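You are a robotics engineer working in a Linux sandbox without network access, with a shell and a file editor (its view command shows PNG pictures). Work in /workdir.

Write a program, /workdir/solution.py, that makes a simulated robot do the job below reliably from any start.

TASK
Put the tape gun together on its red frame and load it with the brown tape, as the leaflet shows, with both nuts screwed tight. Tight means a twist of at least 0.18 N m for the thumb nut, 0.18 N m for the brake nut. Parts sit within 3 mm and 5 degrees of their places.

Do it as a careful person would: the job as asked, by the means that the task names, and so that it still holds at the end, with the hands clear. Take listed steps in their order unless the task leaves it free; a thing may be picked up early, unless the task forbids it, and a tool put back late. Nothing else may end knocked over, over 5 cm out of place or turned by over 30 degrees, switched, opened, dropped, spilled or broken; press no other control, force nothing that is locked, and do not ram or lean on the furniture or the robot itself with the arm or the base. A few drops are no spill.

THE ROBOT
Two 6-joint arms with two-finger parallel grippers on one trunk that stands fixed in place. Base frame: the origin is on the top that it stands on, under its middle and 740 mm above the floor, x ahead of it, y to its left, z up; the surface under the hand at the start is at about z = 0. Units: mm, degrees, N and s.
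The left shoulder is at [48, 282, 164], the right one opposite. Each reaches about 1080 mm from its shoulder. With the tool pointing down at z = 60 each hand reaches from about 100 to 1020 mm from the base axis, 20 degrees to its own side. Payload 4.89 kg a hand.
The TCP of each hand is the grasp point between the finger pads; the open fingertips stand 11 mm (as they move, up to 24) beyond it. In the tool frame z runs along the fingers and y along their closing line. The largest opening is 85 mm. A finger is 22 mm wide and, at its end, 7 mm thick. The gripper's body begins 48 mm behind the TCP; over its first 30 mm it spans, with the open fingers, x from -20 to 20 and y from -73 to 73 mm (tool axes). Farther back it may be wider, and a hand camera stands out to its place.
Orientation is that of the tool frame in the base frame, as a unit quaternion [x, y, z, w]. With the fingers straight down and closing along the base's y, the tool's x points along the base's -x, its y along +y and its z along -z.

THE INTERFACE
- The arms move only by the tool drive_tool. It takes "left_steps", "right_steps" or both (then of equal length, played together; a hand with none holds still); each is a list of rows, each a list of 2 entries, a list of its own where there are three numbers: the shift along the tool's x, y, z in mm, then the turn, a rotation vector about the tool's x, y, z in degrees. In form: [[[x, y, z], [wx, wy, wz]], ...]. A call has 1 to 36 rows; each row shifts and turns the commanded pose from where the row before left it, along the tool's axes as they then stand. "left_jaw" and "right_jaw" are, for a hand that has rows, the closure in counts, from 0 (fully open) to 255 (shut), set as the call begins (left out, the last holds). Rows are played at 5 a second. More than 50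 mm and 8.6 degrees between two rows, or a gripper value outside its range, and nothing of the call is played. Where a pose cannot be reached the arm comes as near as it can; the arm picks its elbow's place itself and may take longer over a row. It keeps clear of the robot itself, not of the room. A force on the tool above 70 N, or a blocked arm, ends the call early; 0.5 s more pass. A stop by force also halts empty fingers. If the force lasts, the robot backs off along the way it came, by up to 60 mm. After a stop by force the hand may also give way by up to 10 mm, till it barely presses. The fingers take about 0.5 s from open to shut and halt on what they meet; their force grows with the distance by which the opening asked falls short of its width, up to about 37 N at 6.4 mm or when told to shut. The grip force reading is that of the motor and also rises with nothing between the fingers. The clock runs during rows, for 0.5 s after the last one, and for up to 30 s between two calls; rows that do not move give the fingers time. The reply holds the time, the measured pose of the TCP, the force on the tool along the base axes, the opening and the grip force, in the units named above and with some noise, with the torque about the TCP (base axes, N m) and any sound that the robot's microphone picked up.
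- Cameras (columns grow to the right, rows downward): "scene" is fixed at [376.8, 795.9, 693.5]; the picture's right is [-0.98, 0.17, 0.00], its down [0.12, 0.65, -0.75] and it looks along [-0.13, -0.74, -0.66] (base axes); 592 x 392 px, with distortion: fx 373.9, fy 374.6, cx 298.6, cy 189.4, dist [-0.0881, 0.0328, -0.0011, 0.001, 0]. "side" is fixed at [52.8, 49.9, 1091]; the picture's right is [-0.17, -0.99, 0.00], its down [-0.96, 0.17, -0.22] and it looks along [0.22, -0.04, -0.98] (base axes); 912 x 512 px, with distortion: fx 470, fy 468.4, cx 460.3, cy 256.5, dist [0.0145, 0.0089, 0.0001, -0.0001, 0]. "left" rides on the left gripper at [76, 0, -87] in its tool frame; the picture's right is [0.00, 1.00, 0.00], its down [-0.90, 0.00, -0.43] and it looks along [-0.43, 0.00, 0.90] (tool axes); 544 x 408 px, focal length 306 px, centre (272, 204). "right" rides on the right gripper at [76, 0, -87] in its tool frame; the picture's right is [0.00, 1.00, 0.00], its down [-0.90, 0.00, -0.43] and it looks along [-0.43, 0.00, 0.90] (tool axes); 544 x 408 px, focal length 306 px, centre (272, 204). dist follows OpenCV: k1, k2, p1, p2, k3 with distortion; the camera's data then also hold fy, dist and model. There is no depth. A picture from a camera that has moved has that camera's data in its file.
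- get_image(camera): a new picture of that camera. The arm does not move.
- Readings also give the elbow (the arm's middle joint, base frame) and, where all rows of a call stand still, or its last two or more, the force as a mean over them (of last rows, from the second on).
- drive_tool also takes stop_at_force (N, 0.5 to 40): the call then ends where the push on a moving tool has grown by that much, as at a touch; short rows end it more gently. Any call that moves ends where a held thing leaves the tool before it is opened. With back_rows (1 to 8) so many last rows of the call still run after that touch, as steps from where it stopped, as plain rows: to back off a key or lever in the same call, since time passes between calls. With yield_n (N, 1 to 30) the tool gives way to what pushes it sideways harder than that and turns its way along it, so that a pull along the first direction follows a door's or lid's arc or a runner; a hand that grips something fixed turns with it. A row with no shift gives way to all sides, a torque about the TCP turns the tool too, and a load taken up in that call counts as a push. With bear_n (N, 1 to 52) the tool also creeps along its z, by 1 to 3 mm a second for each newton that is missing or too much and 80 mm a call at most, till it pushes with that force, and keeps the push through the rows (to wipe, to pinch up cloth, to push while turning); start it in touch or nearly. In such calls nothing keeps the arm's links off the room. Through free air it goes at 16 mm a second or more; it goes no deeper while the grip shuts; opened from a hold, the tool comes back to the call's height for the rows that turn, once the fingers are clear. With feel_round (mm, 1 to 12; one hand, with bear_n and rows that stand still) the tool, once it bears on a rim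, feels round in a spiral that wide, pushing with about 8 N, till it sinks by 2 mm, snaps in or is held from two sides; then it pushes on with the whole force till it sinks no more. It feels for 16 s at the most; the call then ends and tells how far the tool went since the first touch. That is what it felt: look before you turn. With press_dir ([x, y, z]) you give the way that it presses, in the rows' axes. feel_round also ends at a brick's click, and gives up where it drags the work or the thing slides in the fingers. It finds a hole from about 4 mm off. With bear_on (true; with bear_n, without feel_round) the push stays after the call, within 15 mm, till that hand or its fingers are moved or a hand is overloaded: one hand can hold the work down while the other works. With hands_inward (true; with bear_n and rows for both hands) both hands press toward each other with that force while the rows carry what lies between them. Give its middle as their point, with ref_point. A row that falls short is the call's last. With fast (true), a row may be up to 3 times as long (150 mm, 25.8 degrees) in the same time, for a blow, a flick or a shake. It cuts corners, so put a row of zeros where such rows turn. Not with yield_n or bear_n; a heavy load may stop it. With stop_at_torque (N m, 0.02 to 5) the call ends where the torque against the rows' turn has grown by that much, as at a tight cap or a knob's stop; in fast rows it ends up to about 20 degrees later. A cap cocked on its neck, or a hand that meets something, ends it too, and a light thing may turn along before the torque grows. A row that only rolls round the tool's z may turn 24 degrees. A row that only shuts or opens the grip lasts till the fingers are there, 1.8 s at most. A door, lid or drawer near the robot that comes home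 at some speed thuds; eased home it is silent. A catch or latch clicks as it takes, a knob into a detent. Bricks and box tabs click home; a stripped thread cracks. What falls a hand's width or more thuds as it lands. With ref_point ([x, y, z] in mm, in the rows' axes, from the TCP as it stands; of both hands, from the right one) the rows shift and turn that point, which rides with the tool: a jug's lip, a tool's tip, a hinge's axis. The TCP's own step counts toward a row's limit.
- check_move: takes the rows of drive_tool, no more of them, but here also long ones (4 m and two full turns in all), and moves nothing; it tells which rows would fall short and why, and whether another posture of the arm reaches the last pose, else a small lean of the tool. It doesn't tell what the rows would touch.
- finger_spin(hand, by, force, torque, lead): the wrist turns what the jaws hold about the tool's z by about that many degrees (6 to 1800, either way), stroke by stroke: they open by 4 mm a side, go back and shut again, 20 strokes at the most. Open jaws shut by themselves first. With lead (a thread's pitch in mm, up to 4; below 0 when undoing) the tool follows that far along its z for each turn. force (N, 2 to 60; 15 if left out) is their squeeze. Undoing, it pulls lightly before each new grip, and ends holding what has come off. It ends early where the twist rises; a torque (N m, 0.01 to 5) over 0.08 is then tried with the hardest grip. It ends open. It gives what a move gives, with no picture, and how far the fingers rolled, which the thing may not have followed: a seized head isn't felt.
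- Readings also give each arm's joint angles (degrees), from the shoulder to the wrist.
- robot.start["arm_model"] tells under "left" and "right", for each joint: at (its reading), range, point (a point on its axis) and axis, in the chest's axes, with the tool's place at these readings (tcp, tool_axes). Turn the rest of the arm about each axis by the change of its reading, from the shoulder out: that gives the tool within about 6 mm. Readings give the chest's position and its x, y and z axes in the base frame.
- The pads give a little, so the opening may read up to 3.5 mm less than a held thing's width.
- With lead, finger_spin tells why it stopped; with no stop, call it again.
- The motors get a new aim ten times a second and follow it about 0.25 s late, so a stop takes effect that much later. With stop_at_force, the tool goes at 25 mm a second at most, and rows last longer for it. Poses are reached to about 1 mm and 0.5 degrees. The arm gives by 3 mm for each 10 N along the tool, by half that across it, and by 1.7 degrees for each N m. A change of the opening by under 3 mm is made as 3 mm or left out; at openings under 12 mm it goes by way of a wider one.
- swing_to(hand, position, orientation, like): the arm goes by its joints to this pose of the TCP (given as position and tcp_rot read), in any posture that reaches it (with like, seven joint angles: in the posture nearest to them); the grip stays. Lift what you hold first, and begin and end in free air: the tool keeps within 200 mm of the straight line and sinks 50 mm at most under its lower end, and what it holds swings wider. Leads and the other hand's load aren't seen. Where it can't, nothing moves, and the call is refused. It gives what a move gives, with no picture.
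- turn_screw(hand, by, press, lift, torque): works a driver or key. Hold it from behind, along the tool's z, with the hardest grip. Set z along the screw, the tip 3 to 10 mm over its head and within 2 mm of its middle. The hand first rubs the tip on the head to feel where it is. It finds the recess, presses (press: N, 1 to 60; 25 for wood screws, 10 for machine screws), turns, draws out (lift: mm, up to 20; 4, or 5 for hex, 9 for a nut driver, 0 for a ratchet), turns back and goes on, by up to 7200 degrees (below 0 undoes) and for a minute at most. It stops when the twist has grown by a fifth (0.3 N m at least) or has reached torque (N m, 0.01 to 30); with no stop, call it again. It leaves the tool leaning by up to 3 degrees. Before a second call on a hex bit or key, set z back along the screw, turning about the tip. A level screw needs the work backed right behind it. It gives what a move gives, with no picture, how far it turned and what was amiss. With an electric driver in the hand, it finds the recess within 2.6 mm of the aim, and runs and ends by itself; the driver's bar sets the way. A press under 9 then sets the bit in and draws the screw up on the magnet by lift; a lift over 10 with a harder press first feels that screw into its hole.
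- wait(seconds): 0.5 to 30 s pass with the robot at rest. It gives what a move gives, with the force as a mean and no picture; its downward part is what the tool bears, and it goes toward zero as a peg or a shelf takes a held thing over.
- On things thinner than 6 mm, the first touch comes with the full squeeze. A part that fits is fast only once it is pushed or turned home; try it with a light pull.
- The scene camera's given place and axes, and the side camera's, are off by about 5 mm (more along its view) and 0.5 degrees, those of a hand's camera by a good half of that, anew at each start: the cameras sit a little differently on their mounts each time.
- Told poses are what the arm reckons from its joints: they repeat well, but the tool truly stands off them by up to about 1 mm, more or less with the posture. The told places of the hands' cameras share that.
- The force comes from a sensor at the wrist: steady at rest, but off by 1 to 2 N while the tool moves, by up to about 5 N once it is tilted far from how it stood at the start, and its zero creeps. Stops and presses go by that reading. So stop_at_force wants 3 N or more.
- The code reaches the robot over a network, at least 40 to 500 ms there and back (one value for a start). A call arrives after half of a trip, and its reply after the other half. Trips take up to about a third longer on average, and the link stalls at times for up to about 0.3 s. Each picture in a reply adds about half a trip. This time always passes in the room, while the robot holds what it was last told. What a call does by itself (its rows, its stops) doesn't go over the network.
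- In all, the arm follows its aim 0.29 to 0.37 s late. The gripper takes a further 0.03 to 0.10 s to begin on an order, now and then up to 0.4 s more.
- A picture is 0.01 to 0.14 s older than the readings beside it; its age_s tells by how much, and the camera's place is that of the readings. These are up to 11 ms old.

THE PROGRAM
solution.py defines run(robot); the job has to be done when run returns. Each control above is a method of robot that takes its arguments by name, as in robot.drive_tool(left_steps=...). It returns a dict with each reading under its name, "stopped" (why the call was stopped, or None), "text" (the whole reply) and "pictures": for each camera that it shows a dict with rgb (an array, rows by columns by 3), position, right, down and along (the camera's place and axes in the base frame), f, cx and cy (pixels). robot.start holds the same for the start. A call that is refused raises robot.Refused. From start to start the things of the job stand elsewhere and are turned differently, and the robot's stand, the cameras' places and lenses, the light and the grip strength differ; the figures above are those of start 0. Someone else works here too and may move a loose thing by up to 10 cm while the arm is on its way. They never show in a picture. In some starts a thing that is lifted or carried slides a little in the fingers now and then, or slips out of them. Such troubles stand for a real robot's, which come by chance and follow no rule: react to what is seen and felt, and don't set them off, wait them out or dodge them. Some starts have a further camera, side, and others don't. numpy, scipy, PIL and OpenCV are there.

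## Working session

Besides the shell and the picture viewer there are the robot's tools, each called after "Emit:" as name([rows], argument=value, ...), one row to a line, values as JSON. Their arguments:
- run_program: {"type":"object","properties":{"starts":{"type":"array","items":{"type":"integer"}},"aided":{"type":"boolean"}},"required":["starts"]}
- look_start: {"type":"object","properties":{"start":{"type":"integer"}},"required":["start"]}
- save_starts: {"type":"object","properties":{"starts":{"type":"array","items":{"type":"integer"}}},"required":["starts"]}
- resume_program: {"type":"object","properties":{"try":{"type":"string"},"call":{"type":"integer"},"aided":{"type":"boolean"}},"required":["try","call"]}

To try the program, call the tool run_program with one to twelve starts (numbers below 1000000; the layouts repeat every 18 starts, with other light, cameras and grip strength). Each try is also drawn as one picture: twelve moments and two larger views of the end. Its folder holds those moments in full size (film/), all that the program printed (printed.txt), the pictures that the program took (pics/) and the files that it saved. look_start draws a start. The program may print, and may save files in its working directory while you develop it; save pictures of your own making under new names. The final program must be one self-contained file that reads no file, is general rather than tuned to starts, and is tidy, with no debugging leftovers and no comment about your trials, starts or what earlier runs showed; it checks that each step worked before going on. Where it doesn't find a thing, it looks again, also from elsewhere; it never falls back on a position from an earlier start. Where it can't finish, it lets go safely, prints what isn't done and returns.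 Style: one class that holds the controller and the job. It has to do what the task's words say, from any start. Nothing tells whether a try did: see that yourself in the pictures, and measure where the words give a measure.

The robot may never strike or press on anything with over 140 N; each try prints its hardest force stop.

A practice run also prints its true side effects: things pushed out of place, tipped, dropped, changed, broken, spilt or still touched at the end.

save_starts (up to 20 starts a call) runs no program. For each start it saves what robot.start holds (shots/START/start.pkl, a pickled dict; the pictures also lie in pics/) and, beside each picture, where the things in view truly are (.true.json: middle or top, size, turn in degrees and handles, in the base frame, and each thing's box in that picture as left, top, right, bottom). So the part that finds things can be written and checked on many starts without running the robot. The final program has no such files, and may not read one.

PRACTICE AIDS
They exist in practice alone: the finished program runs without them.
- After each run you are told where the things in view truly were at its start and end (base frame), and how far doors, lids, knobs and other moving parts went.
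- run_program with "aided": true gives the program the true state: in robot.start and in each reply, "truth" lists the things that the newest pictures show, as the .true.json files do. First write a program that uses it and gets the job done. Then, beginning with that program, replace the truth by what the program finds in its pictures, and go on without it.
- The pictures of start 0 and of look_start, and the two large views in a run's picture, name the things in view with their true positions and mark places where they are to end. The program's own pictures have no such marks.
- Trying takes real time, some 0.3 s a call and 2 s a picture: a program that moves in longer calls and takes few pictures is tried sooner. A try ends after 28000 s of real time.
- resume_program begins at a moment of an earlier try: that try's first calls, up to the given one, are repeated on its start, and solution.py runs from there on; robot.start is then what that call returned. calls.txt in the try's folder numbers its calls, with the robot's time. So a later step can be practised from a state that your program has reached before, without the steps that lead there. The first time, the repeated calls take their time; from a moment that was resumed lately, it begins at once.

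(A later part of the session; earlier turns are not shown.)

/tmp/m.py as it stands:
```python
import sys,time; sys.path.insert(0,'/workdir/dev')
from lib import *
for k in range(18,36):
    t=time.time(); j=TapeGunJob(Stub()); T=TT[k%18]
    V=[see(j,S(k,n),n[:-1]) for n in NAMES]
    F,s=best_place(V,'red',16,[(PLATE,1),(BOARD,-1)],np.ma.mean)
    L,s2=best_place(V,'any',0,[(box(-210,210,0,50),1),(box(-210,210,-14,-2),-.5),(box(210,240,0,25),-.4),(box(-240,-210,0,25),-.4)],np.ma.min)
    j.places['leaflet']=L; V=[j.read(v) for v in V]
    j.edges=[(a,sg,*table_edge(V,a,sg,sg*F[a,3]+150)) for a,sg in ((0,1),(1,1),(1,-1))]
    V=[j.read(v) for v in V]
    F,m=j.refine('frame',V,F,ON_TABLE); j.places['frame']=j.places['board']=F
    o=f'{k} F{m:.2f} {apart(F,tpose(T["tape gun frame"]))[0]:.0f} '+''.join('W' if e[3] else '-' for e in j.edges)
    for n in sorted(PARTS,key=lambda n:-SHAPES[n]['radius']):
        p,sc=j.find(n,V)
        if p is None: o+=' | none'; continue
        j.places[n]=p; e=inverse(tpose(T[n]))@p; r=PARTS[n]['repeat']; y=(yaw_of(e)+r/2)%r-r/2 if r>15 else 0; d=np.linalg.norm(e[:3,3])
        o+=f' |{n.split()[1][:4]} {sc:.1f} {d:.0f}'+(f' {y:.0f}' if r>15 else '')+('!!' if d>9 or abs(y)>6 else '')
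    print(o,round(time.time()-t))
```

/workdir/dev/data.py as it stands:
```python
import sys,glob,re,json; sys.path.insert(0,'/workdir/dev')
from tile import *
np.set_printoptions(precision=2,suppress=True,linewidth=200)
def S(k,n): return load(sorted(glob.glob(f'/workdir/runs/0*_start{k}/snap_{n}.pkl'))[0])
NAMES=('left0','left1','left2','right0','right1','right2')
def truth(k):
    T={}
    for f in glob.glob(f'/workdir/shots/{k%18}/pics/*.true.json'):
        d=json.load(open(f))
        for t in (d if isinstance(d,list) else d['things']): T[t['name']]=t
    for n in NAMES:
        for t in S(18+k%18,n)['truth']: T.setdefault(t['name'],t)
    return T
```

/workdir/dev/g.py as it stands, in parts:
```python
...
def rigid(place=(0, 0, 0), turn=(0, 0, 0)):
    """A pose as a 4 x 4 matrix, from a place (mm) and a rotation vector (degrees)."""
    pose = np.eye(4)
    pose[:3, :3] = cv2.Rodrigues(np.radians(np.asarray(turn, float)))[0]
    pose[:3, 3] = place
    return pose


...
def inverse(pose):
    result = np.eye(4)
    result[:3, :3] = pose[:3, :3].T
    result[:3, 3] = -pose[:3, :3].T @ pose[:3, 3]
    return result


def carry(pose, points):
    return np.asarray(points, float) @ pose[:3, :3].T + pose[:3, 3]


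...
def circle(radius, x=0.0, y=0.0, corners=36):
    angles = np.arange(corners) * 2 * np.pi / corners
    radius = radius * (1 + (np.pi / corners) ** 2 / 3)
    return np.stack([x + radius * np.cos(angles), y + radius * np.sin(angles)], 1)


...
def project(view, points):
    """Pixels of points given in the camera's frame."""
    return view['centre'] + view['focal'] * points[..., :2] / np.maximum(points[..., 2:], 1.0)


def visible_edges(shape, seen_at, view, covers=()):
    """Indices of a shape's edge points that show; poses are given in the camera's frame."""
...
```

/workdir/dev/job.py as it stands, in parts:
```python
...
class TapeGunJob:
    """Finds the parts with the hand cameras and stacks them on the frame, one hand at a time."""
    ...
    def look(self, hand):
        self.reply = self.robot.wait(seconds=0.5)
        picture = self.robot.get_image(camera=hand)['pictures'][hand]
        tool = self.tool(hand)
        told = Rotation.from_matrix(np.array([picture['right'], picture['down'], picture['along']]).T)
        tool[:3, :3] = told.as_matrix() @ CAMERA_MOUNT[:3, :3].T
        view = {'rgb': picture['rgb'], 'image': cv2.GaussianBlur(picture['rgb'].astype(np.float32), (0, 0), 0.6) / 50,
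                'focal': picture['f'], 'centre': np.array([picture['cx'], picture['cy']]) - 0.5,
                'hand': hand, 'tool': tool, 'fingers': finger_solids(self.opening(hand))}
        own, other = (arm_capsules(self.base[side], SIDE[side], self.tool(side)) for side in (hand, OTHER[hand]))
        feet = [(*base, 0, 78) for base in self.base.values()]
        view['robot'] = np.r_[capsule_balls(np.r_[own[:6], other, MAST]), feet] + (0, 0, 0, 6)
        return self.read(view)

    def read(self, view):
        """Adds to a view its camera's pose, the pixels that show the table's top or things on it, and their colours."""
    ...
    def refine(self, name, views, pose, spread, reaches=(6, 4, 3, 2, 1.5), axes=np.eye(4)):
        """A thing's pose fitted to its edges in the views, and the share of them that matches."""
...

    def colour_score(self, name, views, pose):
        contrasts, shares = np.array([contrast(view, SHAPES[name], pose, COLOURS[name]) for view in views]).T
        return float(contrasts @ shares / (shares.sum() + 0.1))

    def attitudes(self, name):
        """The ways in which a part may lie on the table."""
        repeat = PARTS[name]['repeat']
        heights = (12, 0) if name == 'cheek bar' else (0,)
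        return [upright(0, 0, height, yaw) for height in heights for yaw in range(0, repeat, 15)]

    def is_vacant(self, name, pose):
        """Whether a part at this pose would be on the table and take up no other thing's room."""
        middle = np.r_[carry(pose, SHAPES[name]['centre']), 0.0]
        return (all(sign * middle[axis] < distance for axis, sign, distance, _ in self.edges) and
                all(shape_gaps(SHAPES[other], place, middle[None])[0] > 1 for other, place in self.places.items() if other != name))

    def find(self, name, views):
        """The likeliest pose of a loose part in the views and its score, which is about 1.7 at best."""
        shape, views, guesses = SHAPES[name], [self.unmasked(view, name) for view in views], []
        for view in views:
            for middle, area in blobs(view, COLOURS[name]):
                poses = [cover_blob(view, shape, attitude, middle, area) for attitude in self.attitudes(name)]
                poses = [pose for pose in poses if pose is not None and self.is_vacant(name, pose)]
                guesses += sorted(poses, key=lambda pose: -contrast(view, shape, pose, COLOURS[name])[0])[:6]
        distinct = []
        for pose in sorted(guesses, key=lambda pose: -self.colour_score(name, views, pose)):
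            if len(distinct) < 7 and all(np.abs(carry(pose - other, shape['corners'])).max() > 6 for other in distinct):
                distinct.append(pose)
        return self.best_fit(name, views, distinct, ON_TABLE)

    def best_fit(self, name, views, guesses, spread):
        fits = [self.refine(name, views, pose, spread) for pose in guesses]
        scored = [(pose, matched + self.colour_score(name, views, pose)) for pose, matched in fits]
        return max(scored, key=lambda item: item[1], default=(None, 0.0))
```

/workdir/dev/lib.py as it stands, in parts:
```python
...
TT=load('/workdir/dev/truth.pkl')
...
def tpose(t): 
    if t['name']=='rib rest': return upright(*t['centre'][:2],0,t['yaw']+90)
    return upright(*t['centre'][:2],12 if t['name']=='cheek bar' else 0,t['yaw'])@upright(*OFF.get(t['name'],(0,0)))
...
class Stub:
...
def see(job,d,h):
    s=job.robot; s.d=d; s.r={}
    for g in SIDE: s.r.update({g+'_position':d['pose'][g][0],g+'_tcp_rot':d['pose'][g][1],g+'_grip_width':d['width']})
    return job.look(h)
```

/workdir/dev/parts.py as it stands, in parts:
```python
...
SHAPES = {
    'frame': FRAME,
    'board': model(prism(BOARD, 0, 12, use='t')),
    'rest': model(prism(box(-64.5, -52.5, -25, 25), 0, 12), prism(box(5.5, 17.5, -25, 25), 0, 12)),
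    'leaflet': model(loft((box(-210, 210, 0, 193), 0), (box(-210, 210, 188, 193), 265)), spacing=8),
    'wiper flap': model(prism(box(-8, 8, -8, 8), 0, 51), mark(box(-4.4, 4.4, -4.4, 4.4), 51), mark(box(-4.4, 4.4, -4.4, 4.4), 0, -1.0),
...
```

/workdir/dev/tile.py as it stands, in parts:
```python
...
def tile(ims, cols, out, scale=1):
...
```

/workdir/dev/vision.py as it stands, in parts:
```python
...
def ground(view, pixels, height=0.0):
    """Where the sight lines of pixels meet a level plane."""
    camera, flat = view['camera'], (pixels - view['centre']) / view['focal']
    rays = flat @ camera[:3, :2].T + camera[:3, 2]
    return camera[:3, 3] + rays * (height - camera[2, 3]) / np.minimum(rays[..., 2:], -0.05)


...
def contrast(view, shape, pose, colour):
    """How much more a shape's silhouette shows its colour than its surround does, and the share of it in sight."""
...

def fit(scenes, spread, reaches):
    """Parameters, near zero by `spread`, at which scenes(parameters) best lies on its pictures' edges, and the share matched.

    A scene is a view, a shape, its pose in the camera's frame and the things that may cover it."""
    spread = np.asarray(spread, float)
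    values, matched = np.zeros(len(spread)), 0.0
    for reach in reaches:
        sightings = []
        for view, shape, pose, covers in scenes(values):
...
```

```bash
cd /workdir; cat > /tmp/m2.py <<'E'
import sys,time; sys.path.insert(0,'/workdir/dev')
from lib import *
out=[]
for k,n in ((28,'pistol grip'),(29,'pistol grip'),(35,'pistol grip'),(20,'pistol grip'),(33,'pressure roller'),(34,'pressure roller'),(18,'pressure roller')):
    j=TapeGunJob(Stub()); T=TT[k%18]; P=tpose(T[n])
    V=[see(j,S(k,m),m[:-1]) for m in NAMES[:3]]
    for v in V:
        c=project(v,carry(inverse(v['camera'])@P,SHAPES[n]['centre'])); M=np.array([[1.5,0,90-1.5*c[0]],[0,1.5,90-1.5*c[1]]])
        a=np.clip(190+130*v['colours']['look'][...,0],0,255).astype(np.uint8); b=(v['colours']['black']*v['free']*255).astype(np.uint8)
        out+=[cv2.warpAffine(x,M,(180,180))[::-1,::-1] for x in (a,b)]
tile(out,6,'/workdir/pics/a.png')
E
python3 /tmp/m2.py
```

```text
(no output)
```

View /workdir/pics/a.png

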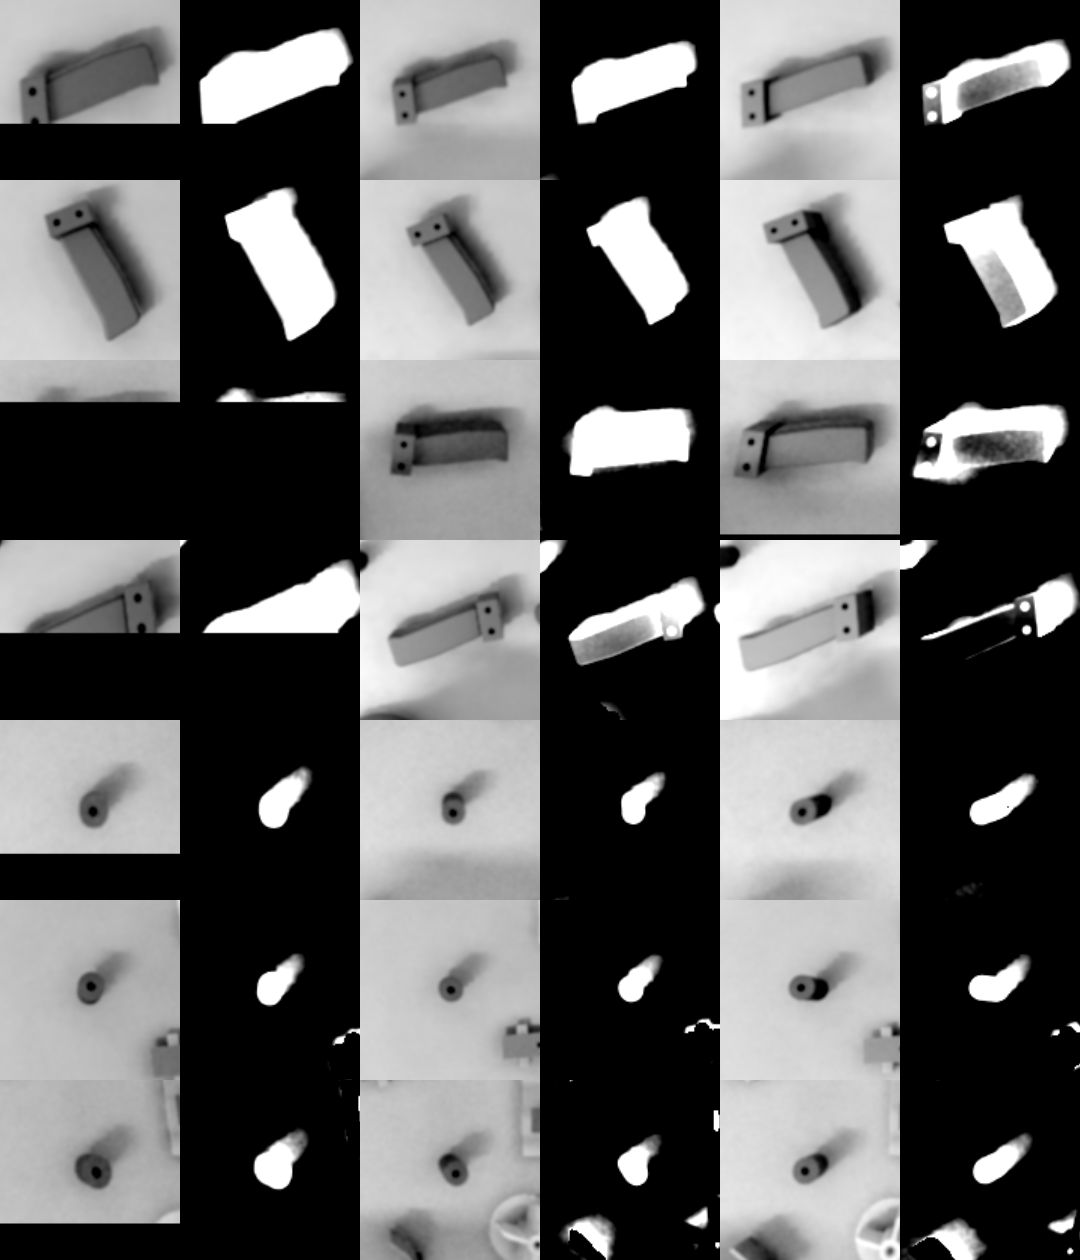

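```bash
cd /workdir; python3 - <<'E'
s=open('dev/vision.py').read()
s=s.replace('''def fit(scenes, spread, reaches):''','''def edge_maps(rgb):
    """How well each pixel shows a sharp edge, for eight directions of its normal; soft shadows count for little."""
    light = np.log(rgb.astype(np.float32) + 10)
    fine, coarse = ([cv2.Sobel(cv2.GaussianBlur(light, (0, 0), blur), -1, *order, scale=1 / 8) for order in ((1, 0), (0, 1))]
                    for blur in (0.8, 2.5))
    slopes = np.array([[np.abs(x * cos + y * sin).mean(2) for x, y in (fine, coarse)]
                       for cos, sin in circle(1, corners=16)[:8].astype(np.float32)])
    sharp = slopes[:, 0] - slopes[:, 1] - 0.5 * np.roll(slopes[:, 0], 4, 0)
    return np.array([cv2.GaussianBlur(cv2.dilate(np.clip(layer / 0.035, 0, 1), np.ones((3, 3))), (0, 0), 0.8) for layer in sharp])


def edge_scores(view, shape, pose, shifts, covers=()):
    """How well a shape's edges lie on the picture's when shifted by each of the shifts (px), and how many points tell."""
    seen_at = inverse(view['camera']) @ pose
    index = visible_edges(shape, seen_at, view, covers)
    pixels = project(view, carry(seen_at, shape['points'][index]))
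    tangents = project(view, carry(seen_at, shape['points'][index] + shape['along'][index])) - pixels
    direction = np.round(np.arctan2(tangents[:, 1], tangents[:, 0]) * 8 / np.pi + 4).astype(int) % 8
    columns, rows = np.clip(np.round(pixels + shifts[:, None]), 0, np.array(view['free'].shape[::-1]) - 1).astype(int).T
    weight = np.linalg.norm(tangents, axis=1) * view['free'][rows, columns].T
    return (view['edges'][direction[:, None], rows, columns].T * weight).sum(1) / (weight.sum(1) + 8), weight.sum(1)


def slide_onto_edges(view, shape, pose, reach):
    """The pose, moved over the table by up to `reach` px, at which a shape best lies on the picture's edges, and its score."""
    shifts = np.dstack(np.meshgrid(*[np.linspace(-reach, reach, 17)] * 2)).reshape(-1, 2)
    scores, lengths = edge_scores(view, shape, pose, shifts)
    scores = scores * np.sqrt(lengths / (lengths.max() + 1e-9))
    centre = carry(pose, shape['centre'])
    pixel = project(view, carry(inverse(view['camera']), centre))
    return rigid(ground(view, pixel + shifts[scores.argmax()], centre[2]) - centre) @ pose, scores.max()


def fit(scenes, spread, reaches):''')
open('dev/vision.py','w').write(s)
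s=open('dev/job.py').read()
s=s.replace("""'hand': hand, 'tool': tool,""","""'edges': edge_maps(picture['rgb']), 'hand': hand, 'tool': tool,""")
a=s.index("    def colour_score"); b=s.index("    def attitudes")
s=s[:a]+'''    def score(self, name, views, pose):
        """How well the views show a part at a pose, by its colour and by its edges: about 1.7 at best."""
        shape, total, weight = SHAPES[name], 0.0, 0.1
        for view in views:
            colour, share = contrast(view, shape, pose, COLOURS[name])
            if share:
                total += share * (colour + edge_scores(view, shape, pose, np.zeros((1, 2)))[0][0])
                weight += share
        return float(total / weight)

'''+s[b:]
s=s.replace("""                poses = [pose for pose in poses if pose is not None and self.is_vacant(name, pose)]
                guesses += sorted(poses, key=lambda pose: -contrast(view, shape, pose, COLOURS[name])[0])[:6]
        distinct = []
        for pose in sorted(guesses, key=lambda pose: -self.colour_score(name, views, pose)):""","""                slid = [slide_onto_edges(view, shape, pose, 16) for pose in poses if pose is not None and self.is_vacant(name, pose)]
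                guesses += [pose for pose, _ in sorted(slid, key=lambda item: -item[1])[:4]]
        distinct = []
        for pose in sorted(guesses, key=lambda pose: -self.score(name, views, pose)):""")
s=s.replace("len(distinct) < 7","len(distinct) < 5")
s=s.replace("""        fits = [self.refine(name, views, pose, spread) for pose in guesses]
        scored = [(pose, matched + self.colour_score(name, views, pose)) for pose, matched in fits]
        return max(scored, key=lambda item: item[1], default=(None, 0.0))""","""        poses = [self.refine(name, views, pose, spread)[0] for pose in guesses]
        return max(((pose, self.score(name, views, pose)) for pose in poses), key=lambda item: item[1], default=(None, 0.0))""")
open('dev/job.py','w').write(s)
E
python3 /tmp/m.py
```

```text
18 F0.63 4 W-W |grip 1.4 5 -1 |bar 1.7 4 0 |tape 1.5 2 |hub 1.7 3 -1 |flap 1.5 3 1 |roll 1.5 3 |nut 1.3 3 |disc 1.5 3 |nut 1.4 1 11
19 F0.56 5 W-W |grip 1.7 5 -0 |bar 1.6 5 0 |tape 1.5 4 |hub 1.7 3 0 |flap 1.3 4 0 |roll 1.5 5 |nut 1.4 3 |disc 1.5 4 |nut 1.5 4 10
20 F0.61 4 W-W |grip 1.1 4 1 |bar 1.7 12 1!! |tape 1.5 2 |hub 1.7 2 -0 |flap 1.4 4 1 |roll 1.6 4 |nut 1.2 5 |disc 1.4 5 |nut 1.2 5 11
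21 F0.64 3 W-W |grip 1.3 4 0 |bar 1.6 4 0 |tape 1.5 4 |hub 1.5 3 -0 |flap 1.3 4 0 |roll 1.5 3 |nut 1.4 3 |disc 1.3 7 |nut 1.5 3 11
22 F0.57 3 W-W |grip 1.4 3 -2 |bar 1.6 45 180!! |tape 1.6 5 |hub 1.6 3 0 |flap 1.3 3 -1 |roll 1.4 4 |nut 1.5 5 |disc 1.6 5 |nut 1.5 3 11
23 F0.63 4 W-W |grip 1.3 4 -1 |bar 1.8 2 -0 |tape 1.6 3 |hub 1.8 4 -2 |flap 1.5 2 -2 |roll 1.6 3 |nut 1.5 4 |disc 1.6 4 |nut 1.5 3 12
24 F0.59 7 W-W |grip 1.2 356 -175!! |bar 1.7 11 -0!! |tape 1.6 5 |hub 1.5 7 -0 |flap 1.4 2 1 |roll 1.4 2 |nut 1.3 6 |disc 1.7 5 |nut 1.5 5 11
25 F0.52 3 W-W |grip 1.4 5 0 |bar 1.7 1 -0 |tape 1.5 3 |hub 1.5 6 0 |flap 1.2 3 -4 |roll 1.5 5 |nut 1.1 4 |disc 1.4 4 |nut 1.4 4 11
26 F0.57 4 W-W |grip 1.6 5 -0 |bar 1.7 4 0 |tape 1.5 5 |hub 1.8 4 -0 |flap 1.4 2 1 |roll 1.5 2 |nut 1.5 4 |disc 1.6 3 |nut 1.5 2 10
27 F0.66 0 W-W |grip 1.3 1 0 |bar 1.8 1 0 |tape 1.6 1 |hub 1.8 1 0 |flap 1.5 1 1 |roll 1.6 2 |nut 1.5 1 |disc 1.7 1 |nut 1.4 1 11
28 F0.73 2 W-W |grip 1.3 2 0 |bar 1.8 2 -0 |tape 1.6 2 |hub 1.8 2 -0 |flap 1.4 2 0 |roll 1.6 2 |nut 1.4 2 |disc 1.7 1 |nut 1.6 2 10
29 F0.57 7 W-W |grip 1.3 5 -1 |bar 1.6 13 0!! |tape 1.6 6 |hub 1.7 4 -0 |flap 1.3 3 1 |roll 1.3 3 |nut 1.5 7 |disc 1.5 7 |nut 1.5 7 10
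30 F0.57 1 W-W |grip 1.5 2 -0 |bar 1.6 1 -0 |tape 1.7 1 |hub 1.8 2 -0 |flap 1.4 1 0 |roll 1.5 2 |nut 1.5 1 |disc 1.7 1 |nut 1.7 2 9
31 F0.72 3 W-W |grip 1.4 1 -0 |bar 1.8 2 -0 |tape 1.6 1 |hub 1.8 2 -1 |flap 1.5 2 1 |roll 1.5 1 |nut 1.4 2 |disc 1.7 1 |nut 1.6 1 10
32 F0.56 5 W-W |grip 1.1 3 -0 |bar 1.6 4 4 |tape 1.6 3 |hub 1.8 3 -0 |flap 1.4 5 2 |roll 1.5 3 |nut 1.4 5 |disc 1.7 1 |nut 1.6 4 10
33 F0.61 3 W-W |grip 1.4 2 1 |bar 1.8 4 1 |tape 1.6 3 |hub 1.7 1 -1 |flap 1.4 1 2 |roll 1.5 4 |nut 1.3 3 |disc 1.7 3 |nut 1.5 6 10
34 F0.73 5 W-W |grip 1.0 2 -0 |bar 1.8 2 -1 |tape 1.6 1 |hub 1.7 3 1 |flap 1.5 3 -0 |roll 1.5 1 |nut 1.5 4 |disc 1.7 3 |nut 1.7 4 11
35 F0.58 3 W-W |grip 1.0 5 10!! |bar 1.6 2 -2 |tape 1.6 6 |hub 1.8 3 -0 |flap 1.4 3 2 |roll 1.7 3 |nut 1.5 3 |disc 1.7 3 |nut 1.6 2 10
```

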